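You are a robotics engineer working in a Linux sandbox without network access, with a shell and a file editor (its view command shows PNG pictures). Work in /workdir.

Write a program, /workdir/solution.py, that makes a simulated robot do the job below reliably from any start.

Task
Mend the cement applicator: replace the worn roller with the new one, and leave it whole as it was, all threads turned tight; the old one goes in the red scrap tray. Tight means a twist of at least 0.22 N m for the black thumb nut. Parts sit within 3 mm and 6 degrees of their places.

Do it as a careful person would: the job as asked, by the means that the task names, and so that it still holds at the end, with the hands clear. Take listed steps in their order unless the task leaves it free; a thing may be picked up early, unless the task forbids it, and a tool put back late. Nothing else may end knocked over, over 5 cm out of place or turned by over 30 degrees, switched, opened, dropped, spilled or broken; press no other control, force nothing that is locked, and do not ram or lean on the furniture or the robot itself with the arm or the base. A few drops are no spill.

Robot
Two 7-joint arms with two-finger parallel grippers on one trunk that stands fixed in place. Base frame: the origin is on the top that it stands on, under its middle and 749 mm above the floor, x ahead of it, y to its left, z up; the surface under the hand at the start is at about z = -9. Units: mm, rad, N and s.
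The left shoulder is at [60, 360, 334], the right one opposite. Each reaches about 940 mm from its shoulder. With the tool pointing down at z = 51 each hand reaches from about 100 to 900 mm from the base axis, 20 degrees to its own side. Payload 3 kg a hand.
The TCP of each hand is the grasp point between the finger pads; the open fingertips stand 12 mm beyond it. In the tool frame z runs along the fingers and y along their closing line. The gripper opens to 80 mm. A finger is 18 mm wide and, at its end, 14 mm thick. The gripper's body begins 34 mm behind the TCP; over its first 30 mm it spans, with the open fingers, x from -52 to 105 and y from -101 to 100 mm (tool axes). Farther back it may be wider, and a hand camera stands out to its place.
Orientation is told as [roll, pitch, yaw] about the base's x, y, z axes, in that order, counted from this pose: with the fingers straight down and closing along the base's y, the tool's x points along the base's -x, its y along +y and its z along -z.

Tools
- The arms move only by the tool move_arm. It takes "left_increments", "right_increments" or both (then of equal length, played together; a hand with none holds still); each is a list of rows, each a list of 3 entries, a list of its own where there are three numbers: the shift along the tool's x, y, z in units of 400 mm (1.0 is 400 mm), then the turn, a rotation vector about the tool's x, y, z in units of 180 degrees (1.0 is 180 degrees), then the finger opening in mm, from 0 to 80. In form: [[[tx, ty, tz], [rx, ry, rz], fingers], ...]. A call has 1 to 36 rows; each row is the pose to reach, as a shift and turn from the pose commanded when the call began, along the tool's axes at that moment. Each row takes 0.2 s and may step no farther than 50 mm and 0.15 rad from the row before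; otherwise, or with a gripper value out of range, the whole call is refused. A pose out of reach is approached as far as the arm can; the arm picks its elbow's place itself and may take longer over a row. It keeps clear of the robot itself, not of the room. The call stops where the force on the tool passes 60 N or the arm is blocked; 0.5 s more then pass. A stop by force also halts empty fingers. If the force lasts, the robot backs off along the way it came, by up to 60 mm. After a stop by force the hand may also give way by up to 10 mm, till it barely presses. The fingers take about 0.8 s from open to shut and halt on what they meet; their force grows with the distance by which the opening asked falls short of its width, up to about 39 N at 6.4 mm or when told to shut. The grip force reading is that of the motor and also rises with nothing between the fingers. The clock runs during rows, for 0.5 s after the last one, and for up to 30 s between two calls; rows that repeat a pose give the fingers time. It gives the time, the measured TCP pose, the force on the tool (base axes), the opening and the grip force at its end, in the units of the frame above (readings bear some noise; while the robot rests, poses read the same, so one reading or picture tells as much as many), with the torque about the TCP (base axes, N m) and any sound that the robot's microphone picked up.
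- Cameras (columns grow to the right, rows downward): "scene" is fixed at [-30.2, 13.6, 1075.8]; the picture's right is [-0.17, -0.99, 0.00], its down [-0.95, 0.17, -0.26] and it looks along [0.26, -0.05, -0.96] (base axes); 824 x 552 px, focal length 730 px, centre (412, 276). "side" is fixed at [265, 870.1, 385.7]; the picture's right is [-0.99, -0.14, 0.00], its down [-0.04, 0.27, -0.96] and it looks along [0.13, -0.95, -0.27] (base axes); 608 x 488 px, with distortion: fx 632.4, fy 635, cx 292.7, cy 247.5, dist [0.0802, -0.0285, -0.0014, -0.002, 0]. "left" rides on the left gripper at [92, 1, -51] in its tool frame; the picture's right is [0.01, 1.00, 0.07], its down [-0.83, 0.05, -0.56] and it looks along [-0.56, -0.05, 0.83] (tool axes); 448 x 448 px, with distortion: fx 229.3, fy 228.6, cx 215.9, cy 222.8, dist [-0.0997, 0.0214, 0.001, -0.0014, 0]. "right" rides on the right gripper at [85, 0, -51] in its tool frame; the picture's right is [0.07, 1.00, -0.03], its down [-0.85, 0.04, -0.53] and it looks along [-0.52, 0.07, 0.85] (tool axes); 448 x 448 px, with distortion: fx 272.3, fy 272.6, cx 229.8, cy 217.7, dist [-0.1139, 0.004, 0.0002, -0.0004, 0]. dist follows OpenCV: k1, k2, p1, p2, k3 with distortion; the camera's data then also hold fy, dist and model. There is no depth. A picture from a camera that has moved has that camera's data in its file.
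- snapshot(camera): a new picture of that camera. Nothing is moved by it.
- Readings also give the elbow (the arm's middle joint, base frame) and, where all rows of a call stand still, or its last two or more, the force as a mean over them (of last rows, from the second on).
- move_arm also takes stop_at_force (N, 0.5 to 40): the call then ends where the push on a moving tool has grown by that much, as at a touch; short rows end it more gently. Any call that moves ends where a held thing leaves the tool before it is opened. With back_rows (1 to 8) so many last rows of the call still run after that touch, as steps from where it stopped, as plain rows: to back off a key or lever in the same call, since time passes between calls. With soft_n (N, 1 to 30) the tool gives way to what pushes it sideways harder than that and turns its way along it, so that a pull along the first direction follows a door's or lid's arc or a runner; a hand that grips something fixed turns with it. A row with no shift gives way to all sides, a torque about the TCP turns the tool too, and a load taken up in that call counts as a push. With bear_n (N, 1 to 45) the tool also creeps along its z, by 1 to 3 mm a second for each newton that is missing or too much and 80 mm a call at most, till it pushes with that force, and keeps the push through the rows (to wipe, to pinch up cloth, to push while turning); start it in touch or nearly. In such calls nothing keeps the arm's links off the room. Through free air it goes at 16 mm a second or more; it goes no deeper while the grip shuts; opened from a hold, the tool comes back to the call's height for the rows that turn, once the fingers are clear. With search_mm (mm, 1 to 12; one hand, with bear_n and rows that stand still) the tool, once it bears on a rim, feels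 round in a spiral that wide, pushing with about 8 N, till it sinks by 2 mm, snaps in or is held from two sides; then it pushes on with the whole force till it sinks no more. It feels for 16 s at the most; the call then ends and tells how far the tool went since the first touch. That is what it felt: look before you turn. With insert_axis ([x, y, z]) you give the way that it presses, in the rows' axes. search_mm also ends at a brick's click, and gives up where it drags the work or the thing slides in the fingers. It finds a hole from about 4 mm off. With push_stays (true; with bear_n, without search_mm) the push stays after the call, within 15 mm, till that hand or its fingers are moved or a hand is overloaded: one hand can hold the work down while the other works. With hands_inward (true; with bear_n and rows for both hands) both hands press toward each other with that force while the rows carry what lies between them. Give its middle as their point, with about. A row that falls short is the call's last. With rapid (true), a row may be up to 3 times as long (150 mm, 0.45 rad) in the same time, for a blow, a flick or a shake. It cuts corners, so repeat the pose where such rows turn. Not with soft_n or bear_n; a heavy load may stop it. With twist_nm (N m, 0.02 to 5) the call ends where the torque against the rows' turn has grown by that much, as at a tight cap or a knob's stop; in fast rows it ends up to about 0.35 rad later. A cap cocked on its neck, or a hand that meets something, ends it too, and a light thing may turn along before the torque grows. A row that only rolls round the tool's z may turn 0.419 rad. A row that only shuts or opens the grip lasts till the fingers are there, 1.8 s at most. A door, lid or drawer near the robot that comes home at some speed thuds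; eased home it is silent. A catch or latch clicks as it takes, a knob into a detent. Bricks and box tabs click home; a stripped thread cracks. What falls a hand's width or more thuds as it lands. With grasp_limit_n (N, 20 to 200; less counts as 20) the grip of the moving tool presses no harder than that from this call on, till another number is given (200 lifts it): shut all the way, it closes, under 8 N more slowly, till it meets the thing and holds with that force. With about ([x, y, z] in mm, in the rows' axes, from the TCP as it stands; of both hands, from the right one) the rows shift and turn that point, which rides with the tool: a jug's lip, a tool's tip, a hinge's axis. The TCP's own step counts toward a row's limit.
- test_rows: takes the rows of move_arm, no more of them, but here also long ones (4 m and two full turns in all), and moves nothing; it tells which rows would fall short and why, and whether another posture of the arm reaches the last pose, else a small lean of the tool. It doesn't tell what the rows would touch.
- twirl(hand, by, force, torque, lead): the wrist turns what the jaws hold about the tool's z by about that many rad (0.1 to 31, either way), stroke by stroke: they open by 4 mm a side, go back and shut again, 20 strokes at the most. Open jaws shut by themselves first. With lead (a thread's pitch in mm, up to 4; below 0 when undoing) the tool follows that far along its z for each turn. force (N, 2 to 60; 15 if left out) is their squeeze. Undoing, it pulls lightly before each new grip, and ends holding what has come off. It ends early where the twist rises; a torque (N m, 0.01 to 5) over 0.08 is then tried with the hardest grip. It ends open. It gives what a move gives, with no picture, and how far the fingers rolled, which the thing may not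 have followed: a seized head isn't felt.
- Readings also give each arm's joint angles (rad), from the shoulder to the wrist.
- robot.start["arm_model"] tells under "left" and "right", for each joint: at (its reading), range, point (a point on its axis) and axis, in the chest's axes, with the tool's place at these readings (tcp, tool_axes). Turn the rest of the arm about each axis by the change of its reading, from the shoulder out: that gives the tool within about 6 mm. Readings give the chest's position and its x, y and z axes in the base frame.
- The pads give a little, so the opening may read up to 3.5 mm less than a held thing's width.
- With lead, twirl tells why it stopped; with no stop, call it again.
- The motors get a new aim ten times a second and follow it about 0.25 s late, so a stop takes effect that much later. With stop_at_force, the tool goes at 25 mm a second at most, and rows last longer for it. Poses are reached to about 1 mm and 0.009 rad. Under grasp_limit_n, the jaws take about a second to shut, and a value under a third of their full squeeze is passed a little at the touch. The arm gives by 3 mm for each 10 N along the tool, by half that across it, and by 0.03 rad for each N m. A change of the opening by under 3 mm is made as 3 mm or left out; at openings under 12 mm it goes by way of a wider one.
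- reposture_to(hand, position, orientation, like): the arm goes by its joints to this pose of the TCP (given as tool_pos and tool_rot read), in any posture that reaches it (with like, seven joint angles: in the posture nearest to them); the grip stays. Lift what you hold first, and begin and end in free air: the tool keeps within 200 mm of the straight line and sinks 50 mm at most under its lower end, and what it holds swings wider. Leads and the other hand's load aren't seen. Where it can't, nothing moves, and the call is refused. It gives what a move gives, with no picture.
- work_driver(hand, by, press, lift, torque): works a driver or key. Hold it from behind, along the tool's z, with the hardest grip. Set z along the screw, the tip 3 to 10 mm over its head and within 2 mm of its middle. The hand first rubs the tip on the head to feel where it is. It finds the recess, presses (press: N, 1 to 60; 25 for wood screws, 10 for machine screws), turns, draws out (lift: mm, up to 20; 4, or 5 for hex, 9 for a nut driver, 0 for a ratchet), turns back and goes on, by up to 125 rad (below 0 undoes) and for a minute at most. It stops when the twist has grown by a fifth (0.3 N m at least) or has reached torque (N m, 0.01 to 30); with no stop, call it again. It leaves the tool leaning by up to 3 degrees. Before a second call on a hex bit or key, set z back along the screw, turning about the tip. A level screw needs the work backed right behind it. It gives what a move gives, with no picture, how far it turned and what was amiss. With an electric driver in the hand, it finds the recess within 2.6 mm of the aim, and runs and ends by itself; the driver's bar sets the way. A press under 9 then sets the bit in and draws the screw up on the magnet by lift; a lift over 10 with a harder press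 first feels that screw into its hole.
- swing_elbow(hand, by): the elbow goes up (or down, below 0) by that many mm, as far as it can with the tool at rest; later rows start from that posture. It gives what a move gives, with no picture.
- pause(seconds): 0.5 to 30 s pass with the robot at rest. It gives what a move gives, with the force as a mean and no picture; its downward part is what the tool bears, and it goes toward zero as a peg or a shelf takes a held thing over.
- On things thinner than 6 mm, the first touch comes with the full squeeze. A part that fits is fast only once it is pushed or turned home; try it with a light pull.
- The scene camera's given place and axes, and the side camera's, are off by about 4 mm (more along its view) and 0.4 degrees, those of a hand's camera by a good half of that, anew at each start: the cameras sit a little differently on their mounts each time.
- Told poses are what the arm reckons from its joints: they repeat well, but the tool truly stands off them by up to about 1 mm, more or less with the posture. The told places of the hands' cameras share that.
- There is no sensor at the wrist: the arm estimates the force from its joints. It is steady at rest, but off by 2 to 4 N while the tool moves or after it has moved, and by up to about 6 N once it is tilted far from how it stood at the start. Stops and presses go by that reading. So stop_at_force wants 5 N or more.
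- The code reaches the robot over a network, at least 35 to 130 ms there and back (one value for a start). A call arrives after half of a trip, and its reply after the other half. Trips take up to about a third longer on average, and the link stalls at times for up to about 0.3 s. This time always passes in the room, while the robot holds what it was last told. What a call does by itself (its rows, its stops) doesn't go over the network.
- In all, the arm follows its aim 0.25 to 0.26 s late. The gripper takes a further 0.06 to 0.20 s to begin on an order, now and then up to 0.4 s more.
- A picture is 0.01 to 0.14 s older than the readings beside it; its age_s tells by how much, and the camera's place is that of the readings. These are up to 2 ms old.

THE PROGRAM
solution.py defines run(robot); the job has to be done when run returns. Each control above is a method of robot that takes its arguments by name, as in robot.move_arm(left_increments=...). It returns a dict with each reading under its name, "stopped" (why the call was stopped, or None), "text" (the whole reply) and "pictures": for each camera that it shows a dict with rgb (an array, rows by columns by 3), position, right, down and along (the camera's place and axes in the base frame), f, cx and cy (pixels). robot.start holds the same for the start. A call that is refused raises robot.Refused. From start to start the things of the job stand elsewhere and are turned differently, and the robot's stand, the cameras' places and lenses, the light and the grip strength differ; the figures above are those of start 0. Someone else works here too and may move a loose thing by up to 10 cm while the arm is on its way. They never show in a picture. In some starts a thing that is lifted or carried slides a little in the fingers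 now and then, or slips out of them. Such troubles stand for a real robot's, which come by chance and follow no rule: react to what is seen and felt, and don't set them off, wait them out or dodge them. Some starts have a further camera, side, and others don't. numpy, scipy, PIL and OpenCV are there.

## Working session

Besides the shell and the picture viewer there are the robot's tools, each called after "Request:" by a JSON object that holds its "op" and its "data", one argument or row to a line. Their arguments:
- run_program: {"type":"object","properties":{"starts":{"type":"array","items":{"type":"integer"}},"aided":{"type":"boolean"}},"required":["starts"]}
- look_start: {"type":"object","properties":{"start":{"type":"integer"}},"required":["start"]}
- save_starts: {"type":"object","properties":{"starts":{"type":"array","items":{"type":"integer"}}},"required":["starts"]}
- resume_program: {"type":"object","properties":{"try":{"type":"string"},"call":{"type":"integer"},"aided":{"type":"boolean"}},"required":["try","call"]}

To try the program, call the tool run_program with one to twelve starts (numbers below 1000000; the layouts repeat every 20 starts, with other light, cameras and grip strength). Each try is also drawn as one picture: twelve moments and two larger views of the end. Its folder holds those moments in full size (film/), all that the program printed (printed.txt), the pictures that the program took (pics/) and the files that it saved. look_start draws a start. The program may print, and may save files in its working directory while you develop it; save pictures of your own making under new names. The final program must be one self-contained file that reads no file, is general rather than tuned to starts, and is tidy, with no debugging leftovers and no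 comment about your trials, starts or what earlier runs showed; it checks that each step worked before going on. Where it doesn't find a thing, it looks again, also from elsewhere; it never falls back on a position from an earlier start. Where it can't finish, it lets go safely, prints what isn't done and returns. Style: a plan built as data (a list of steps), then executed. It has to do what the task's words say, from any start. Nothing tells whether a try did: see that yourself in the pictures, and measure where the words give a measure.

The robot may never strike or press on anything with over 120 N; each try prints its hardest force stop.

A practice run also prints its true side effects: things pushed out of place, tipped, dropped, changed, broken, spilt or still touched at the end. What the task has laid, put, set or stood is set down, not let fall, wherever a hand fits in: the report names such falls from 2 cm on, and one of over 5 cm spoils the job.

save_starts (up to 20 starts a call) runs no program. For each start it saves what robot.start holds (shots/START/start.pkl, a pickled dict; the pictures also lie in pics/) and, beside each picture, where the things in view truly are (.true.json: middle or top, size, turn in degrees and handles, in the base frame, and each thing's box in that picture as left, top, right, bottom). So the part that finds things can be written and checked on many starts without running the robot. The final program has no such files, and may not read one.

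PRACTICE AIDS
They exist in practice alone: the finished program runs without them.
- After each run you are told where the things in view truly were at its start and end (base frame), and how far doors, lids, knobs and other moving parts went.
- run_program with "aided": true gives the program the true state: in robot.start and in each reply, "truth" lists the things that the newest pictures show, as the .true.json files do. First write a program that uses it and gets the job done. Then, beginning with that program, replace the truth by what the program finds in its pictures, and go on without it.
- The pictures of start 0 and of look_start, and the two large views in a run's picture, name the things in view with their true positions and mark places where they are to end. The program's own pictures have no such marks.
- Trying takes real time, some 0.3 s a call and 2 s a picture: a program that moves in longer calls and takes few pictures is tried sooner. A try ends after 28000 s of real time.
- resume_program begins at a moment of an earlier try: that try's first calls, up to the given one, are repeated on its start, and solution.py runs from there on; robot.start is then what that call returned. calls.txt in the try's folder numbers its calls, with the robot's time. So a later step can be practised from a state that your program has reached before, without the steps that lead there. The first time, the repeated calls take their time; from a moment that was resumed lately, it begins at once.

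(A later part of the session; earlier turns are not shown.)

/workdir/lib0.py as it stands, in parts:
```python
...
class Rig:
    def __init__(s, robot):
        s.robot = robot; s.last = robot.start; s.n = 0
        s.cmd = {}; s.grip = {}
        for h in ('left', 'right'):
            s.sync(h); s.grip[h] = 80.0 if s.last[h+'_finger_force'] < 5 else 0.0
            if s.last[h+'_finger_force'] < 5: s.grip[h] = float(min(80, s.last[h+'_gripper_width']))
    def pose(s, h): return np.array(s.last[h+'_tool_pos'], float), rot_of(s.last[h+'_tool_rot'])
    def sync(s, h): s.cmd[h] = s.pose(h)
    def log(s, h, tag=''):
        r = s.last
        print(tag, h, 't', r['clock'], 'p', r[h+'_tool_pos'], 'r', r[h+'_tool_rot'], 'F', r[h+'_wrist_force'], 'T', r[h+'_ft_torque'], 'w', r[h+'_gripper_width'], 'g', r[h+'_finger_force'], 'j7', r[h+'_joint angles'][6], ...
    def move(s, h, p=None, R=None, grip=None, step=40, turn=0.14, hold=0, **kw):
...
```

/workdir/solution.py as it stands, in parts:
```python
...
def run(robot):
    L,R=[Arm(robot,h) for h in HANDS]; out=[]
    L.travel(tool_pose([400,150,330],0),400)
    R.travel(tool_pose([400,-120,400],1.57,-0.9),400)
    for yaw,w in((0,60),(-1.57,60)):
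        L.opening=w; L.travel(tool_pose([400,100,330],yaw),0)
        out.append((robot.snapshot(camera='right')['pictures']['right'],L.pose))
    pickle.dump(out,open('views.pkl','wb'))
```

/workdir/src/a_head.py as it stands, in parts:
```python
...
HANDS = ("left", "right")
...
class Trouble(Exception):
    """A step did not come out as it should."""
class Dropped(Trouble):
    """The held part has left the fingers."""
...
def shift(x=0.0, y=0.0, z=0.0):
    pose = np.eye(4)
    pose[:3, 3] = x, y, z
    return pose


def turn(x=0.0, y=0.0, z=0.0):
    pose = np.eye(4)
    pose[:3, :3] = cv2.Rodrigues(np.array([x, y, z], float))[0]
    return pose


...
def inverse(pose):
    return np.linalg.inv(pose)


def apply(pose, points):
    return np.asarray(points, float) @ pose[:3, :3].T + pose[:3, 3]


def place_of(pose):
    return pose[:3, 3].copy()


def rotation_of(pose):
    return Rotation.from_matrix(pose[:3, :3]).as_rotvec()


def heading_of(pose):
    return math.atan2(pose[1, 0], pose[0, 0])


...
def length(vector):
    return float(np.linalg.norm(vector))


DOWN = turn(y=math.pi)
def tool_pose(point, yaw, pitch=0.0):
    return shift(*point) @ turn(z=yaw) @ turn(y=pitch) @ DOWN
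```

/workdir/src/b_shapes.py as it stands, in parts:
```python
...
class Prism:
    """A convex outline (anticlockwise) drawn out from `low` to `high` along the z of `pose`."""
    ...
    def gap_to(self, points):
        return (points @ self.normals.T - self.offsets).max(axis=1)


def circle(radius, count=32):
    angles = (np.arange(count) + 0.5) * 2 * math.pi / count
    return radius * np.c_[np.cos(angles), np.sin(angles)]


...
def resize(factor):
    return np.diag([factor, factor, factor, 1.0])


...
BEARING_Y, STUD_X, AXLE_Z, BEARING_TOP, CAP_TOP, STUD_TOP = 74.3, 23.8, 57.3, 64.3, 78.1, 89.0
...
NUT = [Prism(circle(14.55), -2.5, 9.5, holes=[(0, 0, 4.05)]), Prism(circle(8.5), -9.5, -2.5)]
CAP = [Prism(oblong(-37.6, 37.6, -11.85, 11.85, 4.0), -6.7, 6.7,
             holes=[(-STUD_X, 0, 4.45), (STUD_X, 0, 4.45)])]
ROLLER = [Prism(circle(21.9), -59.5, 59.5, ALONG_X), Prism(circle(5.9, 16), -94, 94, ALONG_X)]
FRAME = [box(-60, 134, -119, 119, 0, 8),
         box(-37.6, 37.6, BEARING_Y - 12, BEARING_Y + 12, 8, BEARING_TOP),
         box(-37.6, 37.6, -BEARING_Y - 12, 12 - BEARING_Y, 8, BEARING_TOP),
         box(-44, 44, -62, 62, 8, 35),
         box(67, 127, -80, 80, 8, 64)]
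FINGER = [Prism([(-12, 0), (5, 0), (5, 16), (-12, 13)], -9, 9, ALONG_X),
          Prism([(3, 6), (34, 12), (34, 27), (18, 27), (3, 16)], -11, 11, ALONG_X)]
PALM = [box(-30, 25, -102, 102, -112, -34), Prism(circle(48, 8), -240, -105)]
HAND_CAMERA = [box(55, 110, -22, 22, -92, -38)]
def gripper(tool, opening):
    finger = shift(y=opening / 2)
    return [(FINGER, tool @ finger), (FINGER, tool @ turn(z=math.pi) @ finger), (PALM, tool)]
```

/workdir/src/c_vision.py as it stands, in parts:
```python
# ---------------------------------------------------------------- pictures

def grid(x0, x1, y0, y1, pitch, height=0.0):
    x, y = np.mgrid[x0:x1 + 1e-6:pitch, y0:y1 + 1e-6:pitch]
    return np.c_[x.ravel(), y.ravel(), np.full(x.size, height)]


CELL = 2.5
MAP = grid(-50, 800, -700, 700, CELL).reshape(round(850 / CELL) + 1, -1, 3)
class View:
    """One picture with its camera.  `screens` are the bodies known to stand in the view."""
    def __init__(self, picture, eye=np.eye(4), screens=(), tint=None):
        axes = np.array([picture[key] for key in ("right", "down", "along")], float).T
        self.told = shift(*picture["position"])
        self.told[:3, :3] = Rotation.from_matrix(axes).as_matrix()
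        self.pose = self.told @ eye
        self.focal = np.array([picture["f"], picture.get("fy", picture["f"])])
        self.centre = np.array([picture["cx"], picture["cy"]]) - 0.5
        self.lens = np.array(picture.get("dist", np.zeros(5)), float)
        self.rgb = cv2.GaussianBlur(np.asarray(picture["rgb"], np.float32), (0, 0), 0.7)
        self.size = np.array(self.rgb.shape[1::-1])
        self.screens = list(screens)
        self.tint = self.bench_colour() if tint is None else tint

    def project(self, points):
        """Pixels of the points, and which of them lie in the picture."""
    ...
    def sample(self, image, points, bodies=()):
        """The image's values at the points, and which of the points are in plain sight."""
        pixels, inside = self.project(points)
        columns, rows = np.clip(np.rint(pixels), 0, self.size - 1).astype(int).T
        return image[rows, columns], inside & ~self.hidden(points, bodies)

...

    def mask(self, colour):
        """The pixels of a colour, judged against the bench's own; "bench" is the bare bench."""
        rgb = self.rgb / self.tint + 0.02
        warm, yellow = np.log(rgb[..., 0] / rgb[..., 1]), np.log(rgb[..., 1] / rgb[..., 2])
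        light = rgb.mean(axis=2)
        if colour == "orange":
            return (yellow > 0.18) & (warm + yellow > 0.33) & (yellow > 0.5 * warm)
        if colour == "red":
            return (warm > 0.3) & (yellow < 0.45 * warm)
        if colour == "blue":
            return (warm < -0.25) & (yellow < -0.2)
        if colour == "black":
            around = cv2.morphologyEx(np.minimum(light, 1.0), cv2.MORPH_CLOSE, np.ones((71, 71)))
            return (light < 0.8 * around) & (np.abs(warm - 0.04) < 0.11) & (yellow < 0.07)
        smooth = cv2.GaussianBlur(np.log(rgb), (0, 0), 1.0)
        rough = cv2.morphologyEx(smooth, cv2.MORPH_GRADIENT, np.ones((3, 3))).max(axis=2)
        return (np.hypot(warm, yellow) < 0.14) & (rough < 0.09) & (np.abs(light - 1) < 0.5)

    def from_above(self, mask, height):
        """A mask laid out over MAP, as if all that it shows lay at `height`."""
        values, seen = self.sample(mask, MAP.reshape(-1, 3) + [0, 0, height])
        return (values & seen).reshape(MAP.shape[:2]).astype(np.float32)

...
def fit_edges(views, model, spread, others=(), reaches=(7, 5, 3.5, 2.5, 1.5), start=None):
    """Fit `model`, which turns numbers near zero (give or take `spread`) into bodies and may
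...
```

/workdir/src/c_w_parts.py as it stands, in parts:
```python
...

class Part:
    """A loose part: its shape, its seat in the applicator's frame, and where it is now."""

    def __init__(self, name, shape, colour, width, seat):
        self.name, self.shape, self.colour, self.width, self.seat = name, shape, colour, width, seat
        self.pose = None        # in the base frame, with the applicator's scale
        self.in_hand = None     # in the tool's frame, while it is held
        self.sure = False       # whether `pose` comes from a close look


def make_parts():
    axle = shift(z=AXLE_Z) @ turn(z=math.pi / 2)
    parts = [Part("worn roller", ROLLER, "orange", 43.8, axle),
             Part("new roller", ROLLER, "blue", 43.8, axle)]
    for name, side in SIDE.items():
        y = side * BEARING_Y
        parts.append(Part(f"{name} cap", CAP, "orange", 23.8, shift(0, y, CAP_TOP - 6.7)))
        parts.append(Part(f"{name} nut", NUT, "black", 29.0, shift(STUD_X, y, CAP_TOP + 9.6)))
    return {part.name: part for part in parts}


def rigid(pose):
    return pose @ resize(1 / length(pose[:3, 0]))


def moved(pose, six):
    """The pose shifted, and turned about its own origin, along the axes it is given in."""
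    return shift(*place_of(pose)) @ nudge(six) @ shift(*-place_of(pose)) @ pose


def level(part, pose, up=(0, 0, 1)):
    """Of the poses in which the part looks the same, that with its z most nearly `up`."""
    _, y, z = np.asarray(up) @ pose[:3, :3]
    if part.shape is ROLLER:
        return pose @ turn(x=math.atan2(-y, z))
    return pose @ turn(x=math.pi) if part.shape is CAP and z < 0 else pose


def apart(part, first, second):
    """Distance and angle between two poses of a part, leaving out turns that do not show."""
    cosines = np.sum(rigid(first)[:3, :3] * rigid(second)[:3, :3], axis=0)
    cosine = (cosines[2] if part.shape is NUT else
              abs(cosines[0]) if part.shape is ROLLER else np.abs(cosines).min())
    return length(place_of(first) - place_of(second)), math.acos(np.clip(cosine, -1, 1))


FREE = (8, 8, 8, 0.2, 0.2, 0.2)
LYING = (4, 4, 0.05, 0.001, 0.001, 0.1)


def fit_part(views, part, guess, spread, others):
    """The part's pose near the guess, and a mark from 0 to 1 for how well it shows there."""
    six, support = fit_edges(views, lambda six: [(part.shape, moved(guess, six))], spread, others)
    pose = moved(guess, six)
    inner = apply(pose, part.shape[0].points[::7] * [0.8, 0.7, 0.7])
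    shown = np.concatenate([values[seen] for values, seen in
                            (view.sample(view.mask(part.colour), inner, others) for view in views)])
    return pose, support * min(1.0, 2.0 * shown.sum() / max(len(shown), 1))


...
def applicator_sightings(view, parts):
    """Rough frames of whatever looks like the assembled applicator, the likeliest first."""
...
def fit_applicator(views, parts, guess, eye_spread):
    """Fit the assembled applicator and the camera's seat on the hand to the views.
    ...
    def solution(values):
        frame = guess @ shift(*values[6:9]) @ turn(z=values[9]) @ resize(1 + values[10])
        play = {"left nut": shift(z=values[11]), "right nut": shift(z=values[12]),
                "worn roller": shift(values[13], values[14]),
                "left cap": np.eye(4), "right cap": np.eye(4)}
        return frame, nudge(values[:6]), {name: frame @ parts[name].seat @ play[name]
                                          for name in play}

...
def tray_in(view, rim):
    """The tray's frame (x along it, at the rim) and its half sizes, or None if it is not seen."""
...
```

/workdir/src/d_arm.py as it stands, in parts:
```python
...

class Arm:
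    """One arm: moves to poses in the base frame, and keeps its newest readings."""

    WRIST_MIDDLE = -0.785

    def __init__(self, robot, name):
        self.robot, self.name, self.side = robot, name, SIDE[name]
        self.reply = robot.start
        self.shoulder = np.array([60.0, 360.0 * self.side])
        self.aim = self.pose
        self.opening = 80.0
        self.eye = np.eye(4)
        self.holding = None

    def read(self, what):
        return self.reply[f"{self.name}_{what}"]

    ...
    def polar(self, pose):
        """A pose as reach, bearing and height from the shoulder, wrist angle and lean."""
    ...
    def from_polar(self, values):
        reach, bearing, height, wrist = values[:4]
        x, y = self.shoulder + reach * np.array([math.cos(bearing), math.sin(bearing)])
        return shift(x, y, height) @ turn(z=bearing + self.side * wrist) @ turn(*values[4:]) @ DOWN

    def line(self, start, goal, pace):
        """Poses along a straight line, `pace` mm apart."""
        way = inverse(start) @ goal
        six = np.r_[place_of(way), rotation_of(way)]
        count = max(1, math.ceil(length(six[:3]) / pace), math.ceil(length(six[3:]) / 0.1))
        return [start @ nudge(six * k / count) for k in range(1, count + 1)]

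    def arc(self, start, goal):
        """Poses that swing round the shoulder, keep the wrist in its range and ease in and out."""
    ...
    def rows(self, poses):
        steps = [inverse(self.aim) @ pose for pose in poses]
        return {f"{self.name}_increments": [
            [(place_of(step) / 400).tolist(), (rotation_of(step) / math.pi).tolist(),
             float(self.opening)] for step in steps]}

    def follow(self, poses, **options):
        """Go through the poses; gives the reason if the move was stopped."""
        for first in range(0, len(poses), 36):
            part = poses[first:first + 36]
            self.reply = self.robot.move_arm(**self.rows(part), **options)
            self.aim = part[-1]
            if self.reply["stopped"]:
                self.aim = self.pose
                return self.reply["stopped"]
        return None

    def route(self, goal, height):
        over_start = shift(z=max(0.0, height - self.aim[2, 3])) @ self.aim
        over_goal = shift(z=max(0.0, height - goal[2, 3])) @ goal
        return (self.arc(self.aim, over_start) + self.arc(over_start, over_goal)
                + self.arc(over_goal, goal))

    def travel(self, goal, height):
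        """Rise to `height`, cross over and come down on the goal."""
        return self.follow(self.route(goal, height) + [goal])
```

View /workdir/v/m.png

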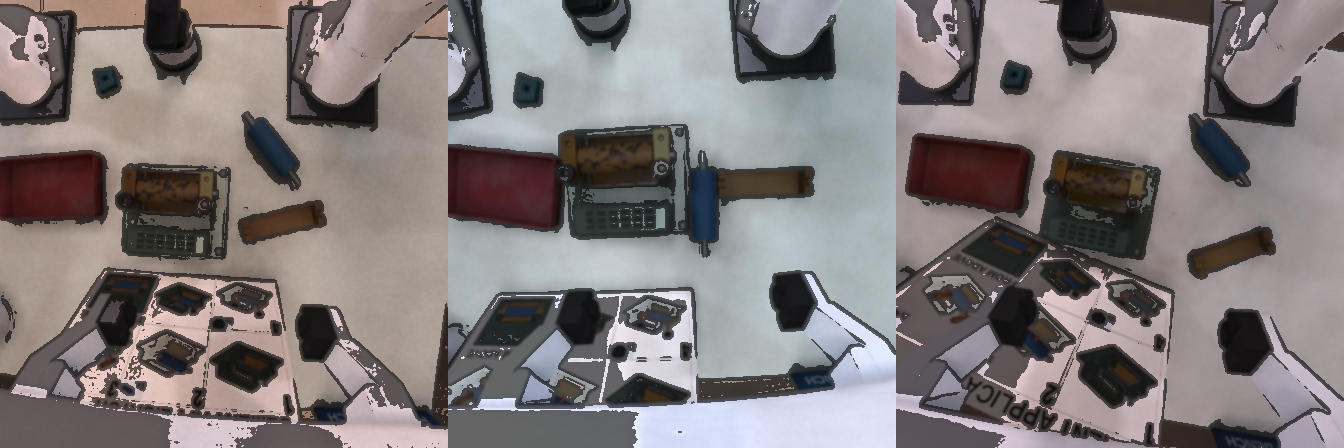

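```bash
cd /workdir; python3 - <<'E'
s=open('src/d_arm.py').read()
s=s[:s.index('    def follow(')]
s=s.replace('''        self.eye = np.eye(4)
        self.holding = None
''','''        self.holding = None     # the part in the fingers
        self.parked = False
        self.eye = np.eye(4)    # the hand camera's true pose in its told one
        self.tint = None        # the bench's colour in that camera
        self.frame = None       # the applicator as this arm finds it
''')
s+='''    def follow(self, poses, **options):
        """Go through the poses; gives the reason if the move was stopped."""
        for first in range(0, len(poses), 36):
            batch = poses[first:first + 36]
            self.reply = self.robot.move_arm(**self.rows(batch), **options)
            lag = inverse(batch[-1]) @ self.pose
            short = length(place_of(lag)) > 4 or length(rotation_of(lag)) > 0.05
            self.aim = self.pose if short or self.reply["stopped"] else batch[-1]
            if self.reply["stopped"]:
                break
        if self.holding and self.width < 8:
            raise Dropped(f"the {self.holding.name} slipped out of the fingers")
        return self.reply["stopped"]

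    def glide(self, poses):
        """Go through free air."""
        stopped = self.follow(poses + poses[-1:])
        if stopped:
            self.follow([self.aim] * 4)
            raise Trouble(f"the {self.name} arm was stopped: {stopped}")

    def over(self, pose, height):
        """A pose over the given one, at `height` or more and clear of the arm's own foot."""
        values = self.polar(pose)
        values[0], values[2] = max(values[0], 320.0), max(values[2], height)
        return self.from_polar(values)

    def route(self, goal, height):
        stations = [self.aim, self.over(self.aim, height), self.over(goal, height), goal]
        return [pose for start, end in zip(stations, stations[1:]) for pose in self.arc(start, end)]

    def travel(self, goal, height=CROSSING):
        """Rise to `height`, cross over and come down on the goal."""
        self.parked, self.aim = False, self.pose
        self.glide(self.route(goal, height))

    def reaches(self, hover, goal):
        poses = self.route(hover, CROSSING)
        poses = poses[::-max(3, len(poses) // 30 + 1)][::-1] + self.line(hover, goal, 40)
        return "fall short" not in self.robot.test_rows(**self.rows(poses))["text"]

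    def settle(self, goal):
        """Go straight to the goal, and take out what the joints leave over."""
        self.glide(self.line(self.aim, goal, 15))
        for _ in range(2):
            left_over = inverse(self.pose) @ goal
            if length(place_of(left_over)) < 0.35 and length(rotation_of(left_over)) < 0.005:
                break
            self.glide([self.aim @ left_over])
            self.aim = goal

    def feel(self, goal, pace=3.0, force=6.0):
        """Go straight for the goal until something is touched; gives the way that is left."""
        left = length(place_of(goal) - place_of(self.pose))
        for _ in range(4):
            stopped = self.follow(self.line(self.aim, goal, pace), stop_at_force=force)
            before, left = left, length(place_of(goal) - place_of(self.pose))
            if not stopped or before - left < 0.7:
                break
        return left

    def rise(self, height):
        self.glide(self.line(self.aim, shift(z=height) @ self.aim, 12))

    def set_jaws(self, opening):
        self.opening = min(opening, 80.0)
        self.follow([self.aim] * 3)

    def let_go(self):
        self.holding = None
        self.set_jaws(self.width + 12)

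    def twirl(self, by, **options):
        self.reply = self.robot.twirl(hand=self.name, by=by, force=30,
                                      lead=math.copysign(PITCH, by), **options)
        self.aim, self.opening = self.pose, min(self.width, 80.0)
        return self.reply["stopped"] or ""

    def look(self):
        picture = self.robot.snapshot(camera=self.name)["pictures"][self.name]
        view = View(picture, self.eye, gripper(self.pose, self.width), self.tint)
        self.tint = view.tint
        return view

    def park(self, height=CROSSING):
        if not self.parked:
            self.travel(tool_pose((330, 620 * self.side, 330), 0), height)
            self.parked = True


'''
s=s.replace('class Arm:','''CROSSING = 180.0        # height of the fingers on their way across the bench
PITCH = 1.25            # of the studs' thread


class Arm:''')
open('src/d_arm.py','w').write(s)

s=open('src/b_shapes.py').read()
s=s.replace('FINGER = [','''STUDS = [Prism(circle(4.5, 8), BEARING_TOP, STUD_TOP, shift(STUD_X, side * BEARING_Y))
         for side in (1, -1)]
FINGER = [''')
s+='''def gripper_skin(opening):
    """Points on the hand's outside, in the tool's frame."""
    fingers = [apply(pose, prism.points[::3])
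               for shape, pose in gripper(np.eye(4), opening)[:2] for prism in shape]
    return np.vstack([*fingers, grid(-30, 25, -102, 102, 11, -34), grid(55, 110, -22, 22, 11, -38),
                      *(prism.points[::10] for prism in PALM + HAND_CAMERA)])


def gap_between(points, bodies):
    return min(prism.gap_to(apply(inverse(pose), points)).min()
               for shape, pose in bodies for prism in shape)


'''
open('src/b_shapes.py','w').write(s)

s=open('src/c_vision.py').read()
s+='''class Clutter:
    """The room round a point that the views cannot show to be empty or a known body."""

    PITCH, CELLS = 6.0, (52, 52, 24)

    def __init__(self, views, bodies, middle, floor):
        self.corner = np.array([middle[0] - 156, middle[1] - 156, floor + 4])
        points = np.indices(self.CELLS).reshape(3, -1).T * self.PITCH + self.corner
        shown, empty = np.zeros((2, len(points)), bool)
        for view in views:
            known = np.zeros(view.rgb.shape[:2], np.uint8)
            for shape, pose in bodies:
                for pixels, inside in (view.project(apply(pose, prism.points)) for prism in shape):
                    if inside.sum() > 2:
                        cv2.fillConvexPoly(known, cv2.convexHull(np.int32(pixels[inside])), 1)
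            plain = view.mask("bench") | (cv2.dilate(known, np.ones((9, 9))) > 0)
            values, seen = view.sample(plain, points, bodies)
            shown |= seen
            empty |= seen & values
        self.filled = np.pad((shown & ~empty).reshape(self.CELLS), 1)

    def count(self, points):
        cells = np.rint((points - self.corner) / self.PITCH).astype(int) + 1
        return int(self.filled[tuple(np.clip(cells, 0, np.add(self.CELLS, 1)).T)].sum())


'''
open('src/c_vision.py','w').write(s)

s=open('src/c_w_parts.py').read()
s=s.replace('''        self.sure = False       # whether `pose` comes from a close look
''','''        self.state = "lost"     # "lost", "loose", "held", "seated" or "threaded"
        self.bad_grasps = []
''')
s=s.replace('''def fit_part(views, part, guess, spread, others):
    """The part's pose near the guess, and a mark from 0 to 1 for how well it shows there."""
    six, support = fit_edges(views, lambda six: [(part.shape, moved(guess, six))], spread, others)
    pose = moved(guess, six)
''','''def fit_part(views, part, guess, spread, others, axes=np.eye(4)):
    """The part's pose near the guess, and a mark from 0 to 1 for how well it shows there.
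    `spread` tells how far it may be shifted and turned along `axes`."""
    def posed(six):
        return axes @ moved(inverse(axes) @ guess, six)

    six, support = fit_edges(views, lambda six: [(part.shape, posed(six))], spread, others)
    pose = posed(six)
''')
s=s.replace('''LYING = (4, 4, 0.05, 0.001, 0.001, 0.1)
''','''LYING = (4, 4, 0.05, 0.001, 0.001, 0.1)
GRIPPED = (3, 1, 3, 0.002, 0.1, 0.01)
ON_STUD = (0.1, 0.1, 4, 0.001, 0.001, 0.001)
''')
s+='''def grasps_of(part):
    """(awkwardness, tool pose) for the ways to take the part where it is."""
    base, scale = rigid(level(part, part.pose)), length(part.pose[:3, 0])
    leans = (0, 0.15, -0.15, 0.3, -0.3, 0.42, -0.42)
    if part.shape is ROLLER:
        for yaw, along, roll, pitch, high in itertools.product(
                (0, math.pi), (0, 15, -15, 30, -30, 44, -44), leans, leans, (4, 8)):
            yield (abs(along) / 60 + 2 * abs(roll) + 3 * abs(pitch) + (high - 4) / 12,
                   base @ turn(z=yaw) @ shift(along * scale) @ turn(x=roll) @ turn(y=pitch)
                   @ shift(z=high) @ DOWN)
    elif part.shape is CAP:
        end = 19 * scale + 10.5
        for yaw, along, pitch in itertools.product((0, math.pi), (end, 0, -end), leans):
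            yield (4 * abs(pitch) + (0 if along == end else 1 if along else 2),
                   base @ turn(z=yaw) @ shift(along, 0, 6.7 * scale + 1.5) @ turn(y=pitch) @ DOWN)
    else:
        for yaw, pitch in itertools.product(np.arange(12) * math.pi / 6, leans):
            yield 6 * abs(pitch), base @ turn(z=yaw) @ shift(z=NUT_GRIP) @ turn(y=pitch) @ DOWN


def turns_alike(part):
    """The turns about the upright after which the part sits just as well."""
    count = 12 if part.shape is NUT else 2
    return [turn(z=2 * math.pi * k / count) for k in range(count)]


'''
s=s.replace('class Part:','''NUT_GRIP = 6.5          # height of the grasp point over a nut's middle


class Part:''')
open('src/c_w_parts.py','w').write(s)

s=open('src/c_vision.py').read()
s=s.replace('''        self.screens = list(screens)
''','''        self.screens = list(screens)
        self.masks = {}
''').replace('''    def mask(self, colour):
''','''    def mask(self, colour):
        if colour not in self.masks:
            self.masks[colour] = self.pixels_in(colour)
        return self.masks[colour]

    def pixels_in(self, colour):
''')
open('src/c_vision.py','w').write(s)
E
cat > src/e_job.py <<'E'
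# ---------------------------------------------------------------- the job

OVERVIEWS = ((430, 130), (440, 380), (400, -60))    # for the left hand; mirrored for the right
CLOSE_VIEWS = (                                     # x, y, z, yaw and pitch over the applicator
    (20, 0, 215, 0, 0.5), (15, -74, 135, 0, 0), (15, 74, 135, 0, 0), (0, 0, 190, -0.8, 0),
    (0, -10, 200, -1.57, 0.4), (0, 60, 140, -1.57, 0), (0, 0, 185, -2.4, 0), (0, 50, 150, -3.1, 0))
SEEN = 0.5              # least mark at which a part counts as seen
TWISTS = (0.4, 0.3)     # N m asked of a nut; the second is for pads that slip before the first


class Repair:
    """What is known of the bench, and the steps that the plan is made of."""

    def __init__(self, robot):
        self.robot = robot
        self.arms = {name: Arm(robot, name) for name in HANDS}
        self.parts = make_parts()
        self.frame = None
        self.tray = None

    @property
    def scale(self):
        return length(self.frame[:3, 0])

    @property
    def floor(self):
        return self.frame[2, 3]

    def other(self, arm):
        return next(other for other in self.arms.values() if other is not arm)

    def use(self, hand):
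        """The arm, with the other one out of its way."""
        arm = self.arms[hand]
        self.other(arm).park()
        return arm

    def bodies_round(self, part):
        return [(FRAME, self.frame)] + [(other.shape, other.pose) for other in self.parts.values()
                                        if other is not part and other.state not in ("lost", "held")]

    def screens_round(self, part):
        """The bodies that may hide the part; the trough is open, so it is not among them."""
        return [(FRAME[:3] + FRAME[4:], self.frame)] + self.bodies_round(part)[1:]

    # ------------------------------------------------------------ looking

    def overview(self, arm, x, y):
        arm.opening = 80.0
        arm.travel(tool_pose((x, y * arm.side, 400), 0, 0.55))
        return arm.look()

    def views_round(self, arm, point):
        """Three views from above, from either side of the point and from beyond it."""
        reach, bearing = arm.polar(tool_pose(point, 0))[:2]
        arm.opening, views = 80.0, []
        for farther, sideways in ((20, -75), (110, 0), (20, 75)):
            out = np.clip(reach + farther, 310 + farther / 2, 720)
            goal = arm.from_polar([out, bearing + sideways / out, 220, 0, 0, 0.5, 0])
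            arm.travel(shift(z=np.clip(goal[0, 3] - 460, 0, 110)) @ goal)
            views.append(arm.look())
        return views

    def examine(self, arm, part, guess):
        """Look closely for the part near the guess.  Gives the views if it is there."""
        views = self.views_round(arm, place_of(guess))
        others = self.screens_round(part)
        guesses = [guess] + [pose for view in views for _, pose in self.sightings(view, part)[:2]]
        for guess in guesses:
            pose, mark = fit_part(views, part, guess, FREE, others)
            pose, mark = fit_part(views, part, pose, FREE, others)
            if mark > SEEN and self.is_unclaimed(part, pose):
                part.pose, part.state = self.settled(part, pose), "loose"
                return views
        return None

    def settled(self, part, pose):
        """A nut or cap that is as good as flat on the bench is taken to be just so."""
        pose = level(part, pose)
        height = self.floor - self.scale * min(prism.corners[:, 2].min() for prism in part.shape)
        if part.shape is not ROLLER and rigid(pose)[2, 2] > 0.99 and abs(pose[2, 3] - height) < 2:
            return shift(*pose[:2, 3], height) @ turn(z=heading_of(pose)) @ resize(self.scale)
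        return pose

    def is_unclaimed(self, part, pose):
        return all(length(place_of(pose) - place_of(body)) > 15
                   for _, body in self.bodies_round(part)[1:])

    def sightings(self, view, part):
        return [(mark, pose) for mark, pose
                in sightings(view, part, self.scale, self.floor, self.screens_round(part))
                if mark > 0.25 and self.is_unclaimed(part, pose)]

    def locate(self, part):
        """Find a loose part: where it was last, else anywhere on the bench.  Gives close views."""
        hands = HANDS[::-1] if part.pose is not None and part.pose[1, 3] < -170 else HANDS
        if part.state == "loose":
            views = self.examine(self.use(hands[0]), part, part.pose)
            if views:
                return views
        part.state = "lost"
        for hand, (x, y) in itertools.product(hands, OVERVIEWS):
            arm = self.use(hand)
            wide = self.overview(arm, x, y)
            for _, guess in self.sightings(wide, part)[:2]:
                views = self.examine(arm, part, guess)
                if views:
                    return views + [wide]
        raise Trouble(f"the {part.name} is nowhere to be seen")

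    def confirm(self, arm, part, within):
        """Measure the part again from where the hand is; it has to be where it was."""
        pose, mark = fit_part([arm.look()], part, part.pose, LYING, self.screens_round(part))
        if mark < SEEN or apart(part, pose, part.pose)[0] > within:
            raise Trouble(f"the {part.name} is not where it was")
        part.pose = pose

    def measure_in_hand(self, arm):
        """Find how the held part sits in the fingers now."""
        part, view, tool = arm.holding, arm.look(), arm.pose
        slides = itertools.product((0, 5, -5, 10, -10), (0, 5, -5), (0, 0.2, -0.2, 0.45, -0.45))
        best, best_mark = None, 0.0
        for x, z, pitch in sorted(slides, key=lambda slide: length(np.multiply(slide, (1, 1, 25)))):
            guess = tool @ shift(x, 0, z) @ turn(y=pitch) @ part.in_hand
            pose, mark = fit_part([view], part, guess, GRIPPED, (), tool)
            if mark > best_mark + 0.02:
                best, best_mark = pose, mark
            if best_mark > 0.8:
                break
        if best_mark < 0.45:
            raise Trouble(f"the {part.name} cannot be made out in the fingers")
        part.in_hand = level(part, inverse(tool) @ best, up=(0, 0, -1))

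    def find_tray(self, arm):
        rim = self.floor + 40
        for x, y in OVERVIEWS if arm.name == "right" else ((400, -200), (400, -60)):
            rough = tray_in(self.overview(arm, x, y), rim)
            if rough:
                self.tray = tray_in(self.overview(arm, rough[0][0, 3] + 90,
                                                  rough[0][1, 3] * arm.side), rim)
                if self.tray:
                    return
        raise Trouble("the scrap tray is nowhere to be seen")

    def tray_is_below(self, arm):
        """Whether the tray's rim shows beside the held roller just where it was measured."""
        view, (frame, halves) = arm.look(), self.tray
        held = [(ROLLER, arm.pose @ arm.holding.in_hand @ resize(1.1))]
        points = grid(-150, 150, -100, 100, 4)
        beyond = (np.abs(points[:, :2]) - halves).max(axis=1)
        red, seen = view.sample(view.mask("red"), apply(frame, points), held)
        inside, outside = seen & (beyond < -6), seen & (beyond > 8) & (np.abs(points[:, 0]) < 140)
        return inside.sum() > 20 and red[inside].mean() > 0.85 and red[outside].mean() < 0.1

    def free_spot(self, arm, part):
        """A bare place on the bench near the applicator, with room for the hand all round."""
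        bare = np.maximum(*(view.from_above(view.mask("bench"), self.floor)
                            for view in [self.overview(arm, x, y) for x, y in OVERVIEWS[:2]]))
        bare = cv2.morphologyEx(bare, cv2.MORPH_CLOSE, np.ones((3, 3)))
        small = [other for other in self.parts.values()
                 if other.state == "loose" and other.shape is not ROLLER and other is not part]
        spacing = np.full(bare.shape, np.inf)
        for other in small:
            gaps = other.shape[0].gap_to(apply(inverse(other.pose), MAP.reshape(-1, 3)
                                               + [0, 0, other.pose[2, 3]]))
            spacing = np.minimum(spacing, gaps.reshape(bare.shape))
        room = ndimage.distance_transform_edt((bare > 0) | (spacing < 22)) * CELL
        reach = np.linalg.norm(MAP[..., :2] - arm.shoulder, axis=2)
        cost = (np.linalg.norm(MAP - place_of(self.frame), axis=2)
                + 10 * np.maximum(115 - room, 0) + 10 * np.maximum(75 - spacing, 0)
                + 1e4 * ((reach < 330) | (reach > 640) | (MAP[..., 0] > 560) | (MAP[..., 0] < 170)))
        return MAP[np.unravel_index(cost.argmin(), cost.shape)] + [0, 0, self.floor]

    # ------------------------------------------------------------ handling

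    def best_pose(self, part, choices, hands, clutter=None):
        """The least awkward (arm, tool pose) of the choices that is clear and in reach."""
        skin = gripper_skin(part.width * self.scale + 13)
        bodies = self.bodies_round(part) + [(STUDS, self.frame)]
        ranked = []
        for awkward, tool in choices:
            points = apply(tool, skin)
            gap = min(gap_between(points, bodies), points[:, 2].min() - self.floor)
            if gap < -0.5:
                continue
            awkward += 0.15 * max(0.0, 4 - gap) + (0.04 * clutter.count(points) if clutter else 0)
            awkward += sum(2 * math.exp(-length(place_of(tool) - place_of(bad)) / 15)
                           for bad in part.bad_grasps)
            for rank, arm in enumerate(self.arms[hand] for hand in hands):
                strain = arm.strain(tool)
                if strain < math.inf:
                    ranked.append((awkward + strain + 0.6 * rank, arm.name, tool))
        for _, hand, tool in sorted(ranked, key=lambda choice: choice[0])[:120]:
            arm = self.use(hand)
            if arm.reaches(tool @ shift(z=-70), tool):
                return arm, tool
        raise Trouble(f"no pose of the hand for the {part.name} is clear and in reach")

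    def pick(self, part, hand):
        """Take the part, by preference with that hand, and lift it clear."""
        if part.state == "seated":
            clutter, hands = None, (hand,)
            part.pose = self.arms[hand].frame @ part.seat
        else:
            views = self.locate(part)
            clutter = Clutter(views, self.bodies_round(part) + [(part.shape, part.pose)],
                              place_of(part.pose), self.floor)
            hands = sorted(HANDS, key=lambda name: name != hand)
        arm, tool = self.best_pose(part, grasps_of(part), hands, clutter)
        width, hold = part.width * self.scale, inverse(part.pose) @ tool
        arm.opening = width + 13
        arm.travel(tool @ shift(z=-70))
        self.confirm(arm, part, 6)
        tool = part.pose @ hold
        arm.settle(tool @ shift(z=-45))
        if arm.feel(tool) > 2.5:
            part.bad_grasps.append(tool)
            raise Trouble(f"the hand met something on its way to the {part.name}")
        arm.settle(tool)
        self.confirm(arm, part, 3)
        arm.set_jaws(0)
        if abs(arm.width - width) > 4:
            arm.set_jaws(width + 13)
            raise Trouble(f"the fingers did not close on the {part.name}")
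        self.take_up(arm, part)
        return arm

    def take_up(self, arm, part):
        arm.holding, arm.opening = part, 0.0
        part.state, part.in_hand = "held", inverse(arm.pose) @ part.pose
        part.in_hand[1, 3] = 0.0
        if arm.feel(shift(z=35) @ arm.aim, force=35) > 15:
            raise Trouble(f"the {part.name} does not come up")
        self.measure_in_hand(arm)

    def bring_over(self, arm, goals, clearance):
        """Carry the held part over the handiest of the goal poses.  Gives that goal."""
        part = arm.holding
        _, tool = self.best_pose(part, [(0.0, goal @ inverse(part.in_hand)) for goal in goals],
                                 (arm.name,))
        goal = tool @ part.in_hand
        arm.travel(shift(z=clearance + 25) @ tool)
        for _ in range(4):
            before = part.in_hand
            self.measure_in_hand(arm)
            part.in_hand = part.in_hand @ min(
                turns_alike(part), key=lambda alike: length(part.in_hand @ alike - before))
            hover = shift(z=clearance) @ goal @ inverse(part.in_hand)
            if length(place_of(hover) - place_of(arm.aim)) < 0.8:
                return goal
            arm.settle(hover)
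        raise Trouble(f"the {part.name} keeps shifting in the fingers")

    def lower(self, arm, goal):
        """Let the held part down until it bears; gives how far it then is over the goal."""
        tool = goal @ inverse(arm.holding.in_hand)
        arm.feel(shift(z=-5) @ tool, pace=1.5)
        return arm.pose[2, 3] - tool[2, 3]

    def release(self, arm, state):
        part = arm.holding
        part.pose, part.state = arm.pose @ part.in_hand, state
        arm.let_go()
        arm.glide(arm.line(arm.aim, arm.aim @ shift(z=-65), 10))

    def set_down(self, arm, spot):
        part = arm.holding
        height = -self.scale * min(prism.corners[:, 2].min() for prism in part.shape)
        goal = self.bring_over(arm, [shift(*spot) @ shift(z=height) @ turn(z=yaw) @ resize(self.scale)
                                     for yaw in np.arange(12) * math.pi / 6], 25)
        if self.lower(arm, goal) > 4:
            arm.rise(40)
            raise Trouble(f"something lies where the {part.name} was to go")
        self.release(arm, "loose")
        part.pose = self.settled(part, part.pose)

    # ------------------------------------------------------------ nuts

    def go_to_nut(self, arm, nut):
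        """Bring the open fingers round a nut on its stud; gives its height over its seat."""
        seat = arm.frame @ nut.seat
        near = length(place_of(arm.pose) - place_of(seat)) < 30
        values = arm.polar(arm.pose if near else tool_pose(place_of(seat), 0))
        yaw = values[1] + arm.side * (values[3] if near else 0.0)
        if not near:
            arm.opening = nut.width * self.scale + 14
            arm.travel(tool_pose(place_of(seat) + [0, 0, 55], yaw))
        view, others = arm.look(), self.screens_round(nut)
        pose, mark = max((fit_part([view], nut, shift(z=z) @ seat, ON_STUD, others)
                          for z in (0, 4, 8, 12)), key=lambda fit: fit[1])
        if mark < 0.4:
            nut.state = "lost"
            raise Trouble(f"the {nut.name} is not on its stud")
        height = pose[2, 3] - seat[2, 3]
        nut.pose = shift(z=height) @ seat
        tool = tool_pose(place_of(nut.pose) + [0, 0, NUT_GRIP], yaw)
        if not near and arm.feel(tool) > 2.5:
            raise Trouble(f"the hand met something on its way to the {nut.name}")
        arm.settle(tool)
        return height

    def spin_off(self, arm, nut):
        for _ in range(8):
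            self.go_to_nut(arm, nut)
            if "come off" in arm.twirl(-19):
                nut.pose = arm.pose @ DOWN @ shift(z=-NUT_GRIP) @ resize(self.scale)
                return self.take_up(arm, nut)
        raise Trouble(f"the {nut.name} does not come off")

    def start_nut(self, nut):
        """Set the nut on the tip of its stud, square and in the middle of the fingers."""
        arm = self.pick(nut, "left")
        tip = arm.frame @ nut.seat @ shift(z=NUT_TRAVEL)
        goal = self.bring_over(arm, [tip @ alike for alike in turns_alike(nut)], 8)
        if abs(nut.in_hand[0, 3]) > 1.5 or rigid(nut.in_hand)[2, 2] > -math.cos(0.07):
            raise Trouble(f"the {nut.name} sits askew in the fingers")
        if self.lower(arm, goal) > 1.2:
            arm.follow([arm.aim] * 3, bear_n=6, search_mm=3)
            if (arm.pose @ nut.in_hand)[2, 3] - goal[2, 3] > 2:
                arm.rise(15)
                raise Trouble(f"the {nut.name} did not find its stud")
        arm.holding, nut.state = None, "threaded"
        arm.twirl(9)
        return arm

    # ------------------------------------------------------------ the plan's steps

    def clear_away(self):
        for arm in self.arms.values():
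            arm.park(400 if self.frame is None else CROSSING)

    def survey(self, hand):
        """Find the applicator and calibrate the hand's camera on it."""
        arm = self.use(hand)
        for x, y in OVERVIEWS:
            found = applicator_sightings(self.overview(arm, x, y), self.parts)
            if found and found[0][0] > 0.5:
                break
        else:
            raise Trouble("the applicator is nowhere to be seen")
        frame, views = found[0][1], []
        for x, y, z, yaw, pitch in CLOSE_VIEWS:
            arm.travel(rigid(frame) @ tool_pose((x, y * arm.side, z), yaw * arm.side, pitch), 0)
            views.append(arm.look())
            if len(views) == 1:
                frame = max(found[:1] + applicator_sightings(views[0], self.parts)[:1],
                            key=lambda sighting: sighting[0])[1]
        far = [view for view, spot in zip(views, CLOSE_VIEWS) if spot[2] > 180]
        frame = fit_applicator(far, self.parts, frame, 3)[0]
        frame, eye, poses, support = fit_applicator(views, self.parts, frame, 3)
        if support < 0.7:
            raise Trouble("the applicator does not match its model")
        arm.frame, arm.eye, self.frame = frame, eye, frame
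        for name, pose in poses.items():
            part = self.parts[name]
            part.pose, part.state = pose, "threaded" if part.shape is NUT else "seated"

    def find(self, name):
        self.locate(self.parts[name])

    def take_off(self, name):
        """Take a nut or a cap off the applicator and set it on the bench."""
        part, arm = self.parts[name], self.use("left")
        if part.state not in ("threaded", "seated"):
            self.locate(part)
            if gap_between(place_of(part.pose)[None], [(FRAME[1:4], self.frame)]) > 40:
                return
        arm.spot = self.free_spot(arm, part)
        if part.state == "threaded":
            self.spin_off(arm, part)
        else:
            arm = self.pick(part, "left")
        self.set_down(arm, arm.spot)
        self.confirm(arm, part, 6)

    def scrap(self, name):
        """Lay the part in the tray."""
        part = self.parts[name]
        self.find_tray(self.use("right"))
        if part.state != "seated" and self.is_in_tray(part):
            return
        arm = self.pick(part, "right")
        for _ in range(3):
            bed = self.tray[0] @ shift(z=4 - 40 + part.width * self.scale / 2) @ resize(self.scale)
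            goal = self.bring_over(self.use(arm.name), [bed @ alike for alike in turns_alike(part)], 55)
            if self.tray_is_below(arm) and self.lower(arm, goal) < 6:
                break
            arm.rise(50)
            self.find_tray(self.use(self.other(arm).name))
        else:
            raise Trouble(f"the {name} does not go down into the tray")
        self.release(arm, "loose")
        if not self.is_in_tray(part):
            raise Trouble(f"the {name} is not in the tray")

    def is_in_tray(self, part):
        self.locate(part)
        frame, halves = self.tray
        ends = apply(inverse(frame) @ part.pose, [[-90, 0, 0], [90, 0, 0]])
        return bool(np.all(np.abs(ends[:, :2]) < halves) and np.all(ends[:, 2] < -4))

    def seat(self, name):
        """Let the roller down into its notches, or a cap over its stud and pin."""
        part = self.parts[name]
        arm = self.pick(part, "left")
        seat = arm.frame @ part.seat
        clearance = (STUD_TOP - BEARING_TOP) * self.scale + (4 if part.shape is CAP else 18)
        for _ in range(3):
            goal = self.bring_over(arm, [seat @ alike for alike in turns_alike(part)], clearance)
            proud = self.lower(arm, goal)
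            if proud > 1.5:
                arm.follow([arm.aim] * 3, bear_n=8, search_mm=3)
                proud = (arm.pose @ part.in_hand)[2, 3] - goal[2, 3]
            if proud < 1.5:
                break
            arm.feel(shift(z=clearance - proud + 5) @ arm.aim, force=35)
        else:
            raise Trouble(f"the {name} does not go down on its seat")
        self.release(arm, "loose")
        self.check_seat(arm, part, [arm.look()])
        part.state = "seated"

    def check_seat(self, arm, part, views):
        seat = arm.frame @ part.seat
        part.pose, mark = fit_part(views, part, seat, (3, 3, 3, 0.05, 0.05, 0.05),
                                   self.screens_round(part))
        distance, angle = apart(part, part.pose, seat)
        if mark < SEEN or distance > 2.8 or angle > 0.08:
            raise Trouble(f"the {part.name} does not sit in its place")

    def screw_on(self, name):
        """Run a nut down its stud and turn it tight."""
        nut = self.parts[name]
        arm = self.use("left") if nut.state == "threaded" else self.start_nut(nut)
        height, stalls = self.go_to_nut(arm, nut), 0
        while stalls < 2:
            stopped = arm.twirl(19)
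            before, height = height, self.go_to_nut(arm, nut)
            if "twist" in stopped and height < 1.2:
                break
            stalls += before - height < 0.6
        if height > 1.2:
            self.spin_off(arm, nut)
            raise Trouble(f"the {name} did not run down its thread")
        for twist in TWISTS:
            if "torque asked" in arm.twirl(3, torque=twist):
                arm.rise(60)
                return
            self.go_to_nut(arm, nut)
        raise Trouble(f"the {name} does not come tight")

    def inspect(self):
        """Look the mended applicator over."""
        arm = self.use("left")
        views = self.views_round(arm, apply(arm.frame, [0, 0, 0]))
        for part in self.parts.values():
            if part.name != "worn roller":
                self.check_seat(arm, part, views)

    def recover(self, trouble):
        """Get back to empty hands in free air."""
        for arm in self.arms.values():
            part = arm.holding
            if part and isinstance(trouble, Dropped):
                arm.holding, part.state, part.pose = None, "lost", arm.pose @ part.in_hand
            if arm.pose[2, 3] < CROSSING - 40:
                arm.feel(arm.aim @ shift(z=-45), pace=5, force=25)
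            if arm.holding:
                self.set_down(self.use(arm.name), arm.spot)


PLAN = [
    (Repair.clear_away,),
    (Repair.survey, "right"),
    (Repair.survey, "left"),
    (Repair.find, "new roller"),
    (Repair.take_off, "right nut"),
    (Repair.take_off, "left nut"),
    (Repair.take_off, "right cap"),
    (Repair.take_off, "left cap"),
    (Repair.scrap, "worn roller"),
    (Repair.seat, "new roller"),
    (Repair.seat, "left cap"),
    (Repair.seat, "right cap"),
    (Repair.screw_on, "left nut"),
    (Repair.screw_on, "right nut"),
    (Repair.inspect,),
    (Repair.clear_away,),
]
ATTEMPTS = 6


def describe(step):
    return " ".join([step[0].__name__.replace("_", " "), *step[1:]])


def carry_out(repair, step):
    """Try a step until it has worked; gives whether it has."""
    trouble = None
    for _ in range(ATTEMPTS):
        try:
            if trouble:
                repair.recover(trouble)
            step[0](repair, *step[1:])
            return True
        except (Trouble, repair.robot.Refused) as error:
            print(f"{describe(step)}: {error}")
            trouble = error
    return False


def run(robot):
    repair = Repair(robot)
    for number, step in enumerate(PLAN):
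        if not carry_out(repair, step):
            print("Not done:", "; ".join(describe(step) for step in PLAN[number:]))
            return
    print("The applicator is mended, and the worn roller is in the scrap tray.")
E
python3 - <<'E'
s=open('/workdir/src/d_arm.py').read()
s=s.replace('''    def line(self''','''    def strain(self, pose):
        """How ill a pose suits the arm; infinite where it plainly cannot be reached."""
        wrist = self.polar(pose)[3]
        span = length(apply(pose, [0, 0, -207]) - [*self.shoulder, 334])
        if abs(wrist - self.WRIST_MIDDLE) > 2.75 or not 235 < span < 790:
            return math.inf
        return 0.08 * wrist ** 2 + max(0.0, 300 - span) / 25

    def line(self''')
s=s.replace('''        self.parked = False
        self.eye''','''        self.parked = False
        self.spot = None        # a bare place on the bench to set things down
        self.eye''')
open('/workdir/src/d_arm.py','w').write(s)
s=open('/workdir/src/c_w_parts.py').read()
s=s.replace('''over a nut's middle
''','''over a nut's middle
NUT_TRAVEL = 8.5        # how far a nut on its stud's tip is over its seat
''')
open('/workdir/src/c_w_parts.py','w').write(s)
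s=open('/workdir/src/e_job.py').read()
s=s.replace('''            part.pose, part.state = pose, "threaded" if part.shape is NUT else "seated"
''','''            part.pose, part.state = pose, "threaded" if part.shape is NUT else "seated"
        arm.spot = self.free_spot(arm, None)
''')
open('/workdir/src/e_job.py','w').write(s)
E
cat > devtail.py <<'E'


# ======== development logging (not part of the final program)
import pickle, time, functools, traceback, sys
np.set_printoptions(suppress=True, precision=2, linewidth=200)
_LOG = open('log.txt', 'w', buffering=1); _S = dict(clock=0, n=0, truth=None, depth=0, calls=0, tests=0)
def _log(*a): print(f"{_S['clock']:7.1f} c{_S['calls']} v{_S['n']}" + '  ' * _S['depth'], *a, file=_LOG)
def _p(T):
    if T is None: return 'None'
    R = rigid(T); return f"{place_of(T)} y{heading_of(R)*57.3:.1f} zx{math.degrees(math.asin(np.clip(R[2,0],-1,1))):.1f} zy{math.degrees(math.asin(np.clip(R[2,1],-1,1))):.1f}"
def _f(x):
    if isinstance(x, (Part, Arm)): return x.name
    if isinstance(x, np.ndarray): return _p(x) if x.shape == (4, 4) else str(x)
    if isinstance(x, float): return f'{x:.2f}'
    if isinstance(x, (str, int, bool, np.bool_)): return str(x)
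    if isinstance(x, tuple) and len(x) < 4: return '(' + ','.join(_f(y) for y in x) + ')'
    return '.'
def _true(part, pose):
    key = part.name if 'roller' in part.name else part.name.split()[1]
    c = [t for t in _S['truth'] or [] if key in t['name'] and 'centre' in t]
    if not c or pose is None: return ''
    t = min(c, key=lambda t: length(place_of(pose) - t['centre']))
    return f"TRUE {t['centre']} y{t['yaw']} t{t['tilt']} err {place_of(pose)-t['centre']}"
def _wrap(cls, name, post=None):
    fn = getattr(cls, name)
    @functools.wraps(fn)
    def w(self, *a, **k):
        _log('>', name, *[_f(x) for x in a], k or ''); _S['depth'] += 1
        try: r = fn(self, *a, **k)
        except Exception as e:
            _S['depth'] -= 1; _log('!', name, repr(e)); raise
        _S['depth'] -= 1
        x = post(self, *a) if post else ''
        if x or r is not None: _log('<', name, _f(r), x)
        return r
    setattr(cls, name, w)
_fit = fit_part
def fit_part(views, part, *a, **k):
    r = _fit(views, part, *a, **k); _S.setdefault('marks', []).append(round(float(r[1]), 2)); return r
def _marks():
    m = _S.pop('marks', [0]); return f'marks n{len(m)} max{max(m)} last{m[-1]}'
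for _n in ('locate', 'free_spot', 'pick', 'bring_over', 'release', 'set_down', 'spin_off', 'start_nut', 'tray_is_below', 'is_in_tray', 'recover'): _wrap(Repair, _n)
for _n in ('examine', 'confirm', 'go_to_nut'): _wrap(Repair, _n, lambda s, arm, part, *a: f'{_p(part.pose)} {_marks()} {_true(part, part.pose)}')
_wrap(Repair, 'check_seat', lambda s, arm, part, *a: f'{_f(apart(part, part.pose, arm.frame @ part.seat))} {_marks()} {_true(part, part.pose)}')
_wrap(Repair, 'best_pose', lambda s, *a: f"tests {_S['tests']}")
_wrap(Repair, 'find_tray', lambda s, *a: _f(s.tray))
_wrap(Repair, 'lower', lambda s, arm, *a: f"F{arm.read('wrist_force')} {_p(arm.pose)}")
_wrap(Repair, 'measure_in_hand', lambda s, arm: f"{_p(DOWN @ arm.holding.in_hand)} w{arm.width} {_marks()} {_true(arm.holding, arm.pose @ arm.holding.in_hand)}")
_look = Arm.look
def _look2(self):
    v = _look(self); _S['n'] += 1; pic = dict(_S['pic']); pic['rgb'] = cv2.imencode('.png', pic['rgb'])[1]
    R = _S['repair']
    pickle.dump(dict(pic=pic, eye=self.eye, tool=self.pose, width=self.width, tint=self.tint, hand=self.name, truth=_S['truth'], frame=self.frame, holding=self.holding and self.holding.name,
                     parts={n: (p.state, p.pose, p.in_hand) for n, p in R.parts.items()}), _VIEWS); _VIEWS.flush()
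    return v
Arm.look = _look2; _VIEWS = open('views.pkl', 'wb')
class _Robot:
    def __init__(s, r): s.r = r; s.start = r.start; s.Refused = r.Refused
    def __getattr__(s, name):
        def call(**k):
            r = getattr(s.r, name)(**k); _S['clock'] = r.get('clock', _S['clock']); _S['calls'] += 1
            if name == 'snapshot': _S['truth'] = r.get('truth'); _S['pic'] = r['pictures'][k['camera']]
            elif name == 'test_rows':
                _S['tests'] += 1
                if 'short' in r['text']: print(_S['calls'], r['text'], file=open('reach.txt', 'a'))
            else:
                x = ' | '.join(l for l in r['text'].split('\n') if not l.startswith(('left_', 'right_', 'chest', 'clock')) and 'joints allow' not in l)
                x = x.replace("the force on the tool changed by as much as was asked; the commanded pose now lies on the row's line, as far along as the tool got", 'touch')
                h = k.get('hand') or ('left' if 'left_increments' in k else 'right')
                if x: _log('#', name, {a: b for a, b in k.items() if 'incr' not in a}, x, r[h+'_tool_pos'], r[h+'_wrist_force'], r[h+'_gripper_width'])
            return r
        return call
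_co = carry_out
def carry_out(repair, step):
    _S['repair'] = repair; _log('STEP', describe(step), f'cpu {time.process_time():.0f}')
    print(_S['calls'], describe(step), pickle.dumps(dict(frame=repair.frame, tray=repair.tray, parts={n: (p.state, p.pose, p.in_hand) for n, p in repair.parts.items()},
          arms={n: {k: getattr(a, k) for k in ('opening', 'parked', 'spot', 'eye', 'tint', 'frame')} for n, a in repair.arms.items()})).hex(), file=open('states.txt', 'a'))
    return _co(repair, step)
_run = run
def run(robot):
    _run(_Robot(robot)); _log('END')
E
cat > build.sh <<'E'
#!/bin/bash
cd /workdir; cat src/a_head.py src/b_shapes.py src/c_vision.py src/c_w_parts.py src/d_arm.py src/e_job.py > solution.py
[ "$1" = final ] || cat devtail.py >> solution.py
python3 -m py_compile solution.py; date
E
chmod +x build.sh; ./build.sh; df -h /workdir | tail -1
```

```text
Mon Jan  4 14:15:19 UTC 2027
/dev/vda        252G  1.7G   80G   3% /
```

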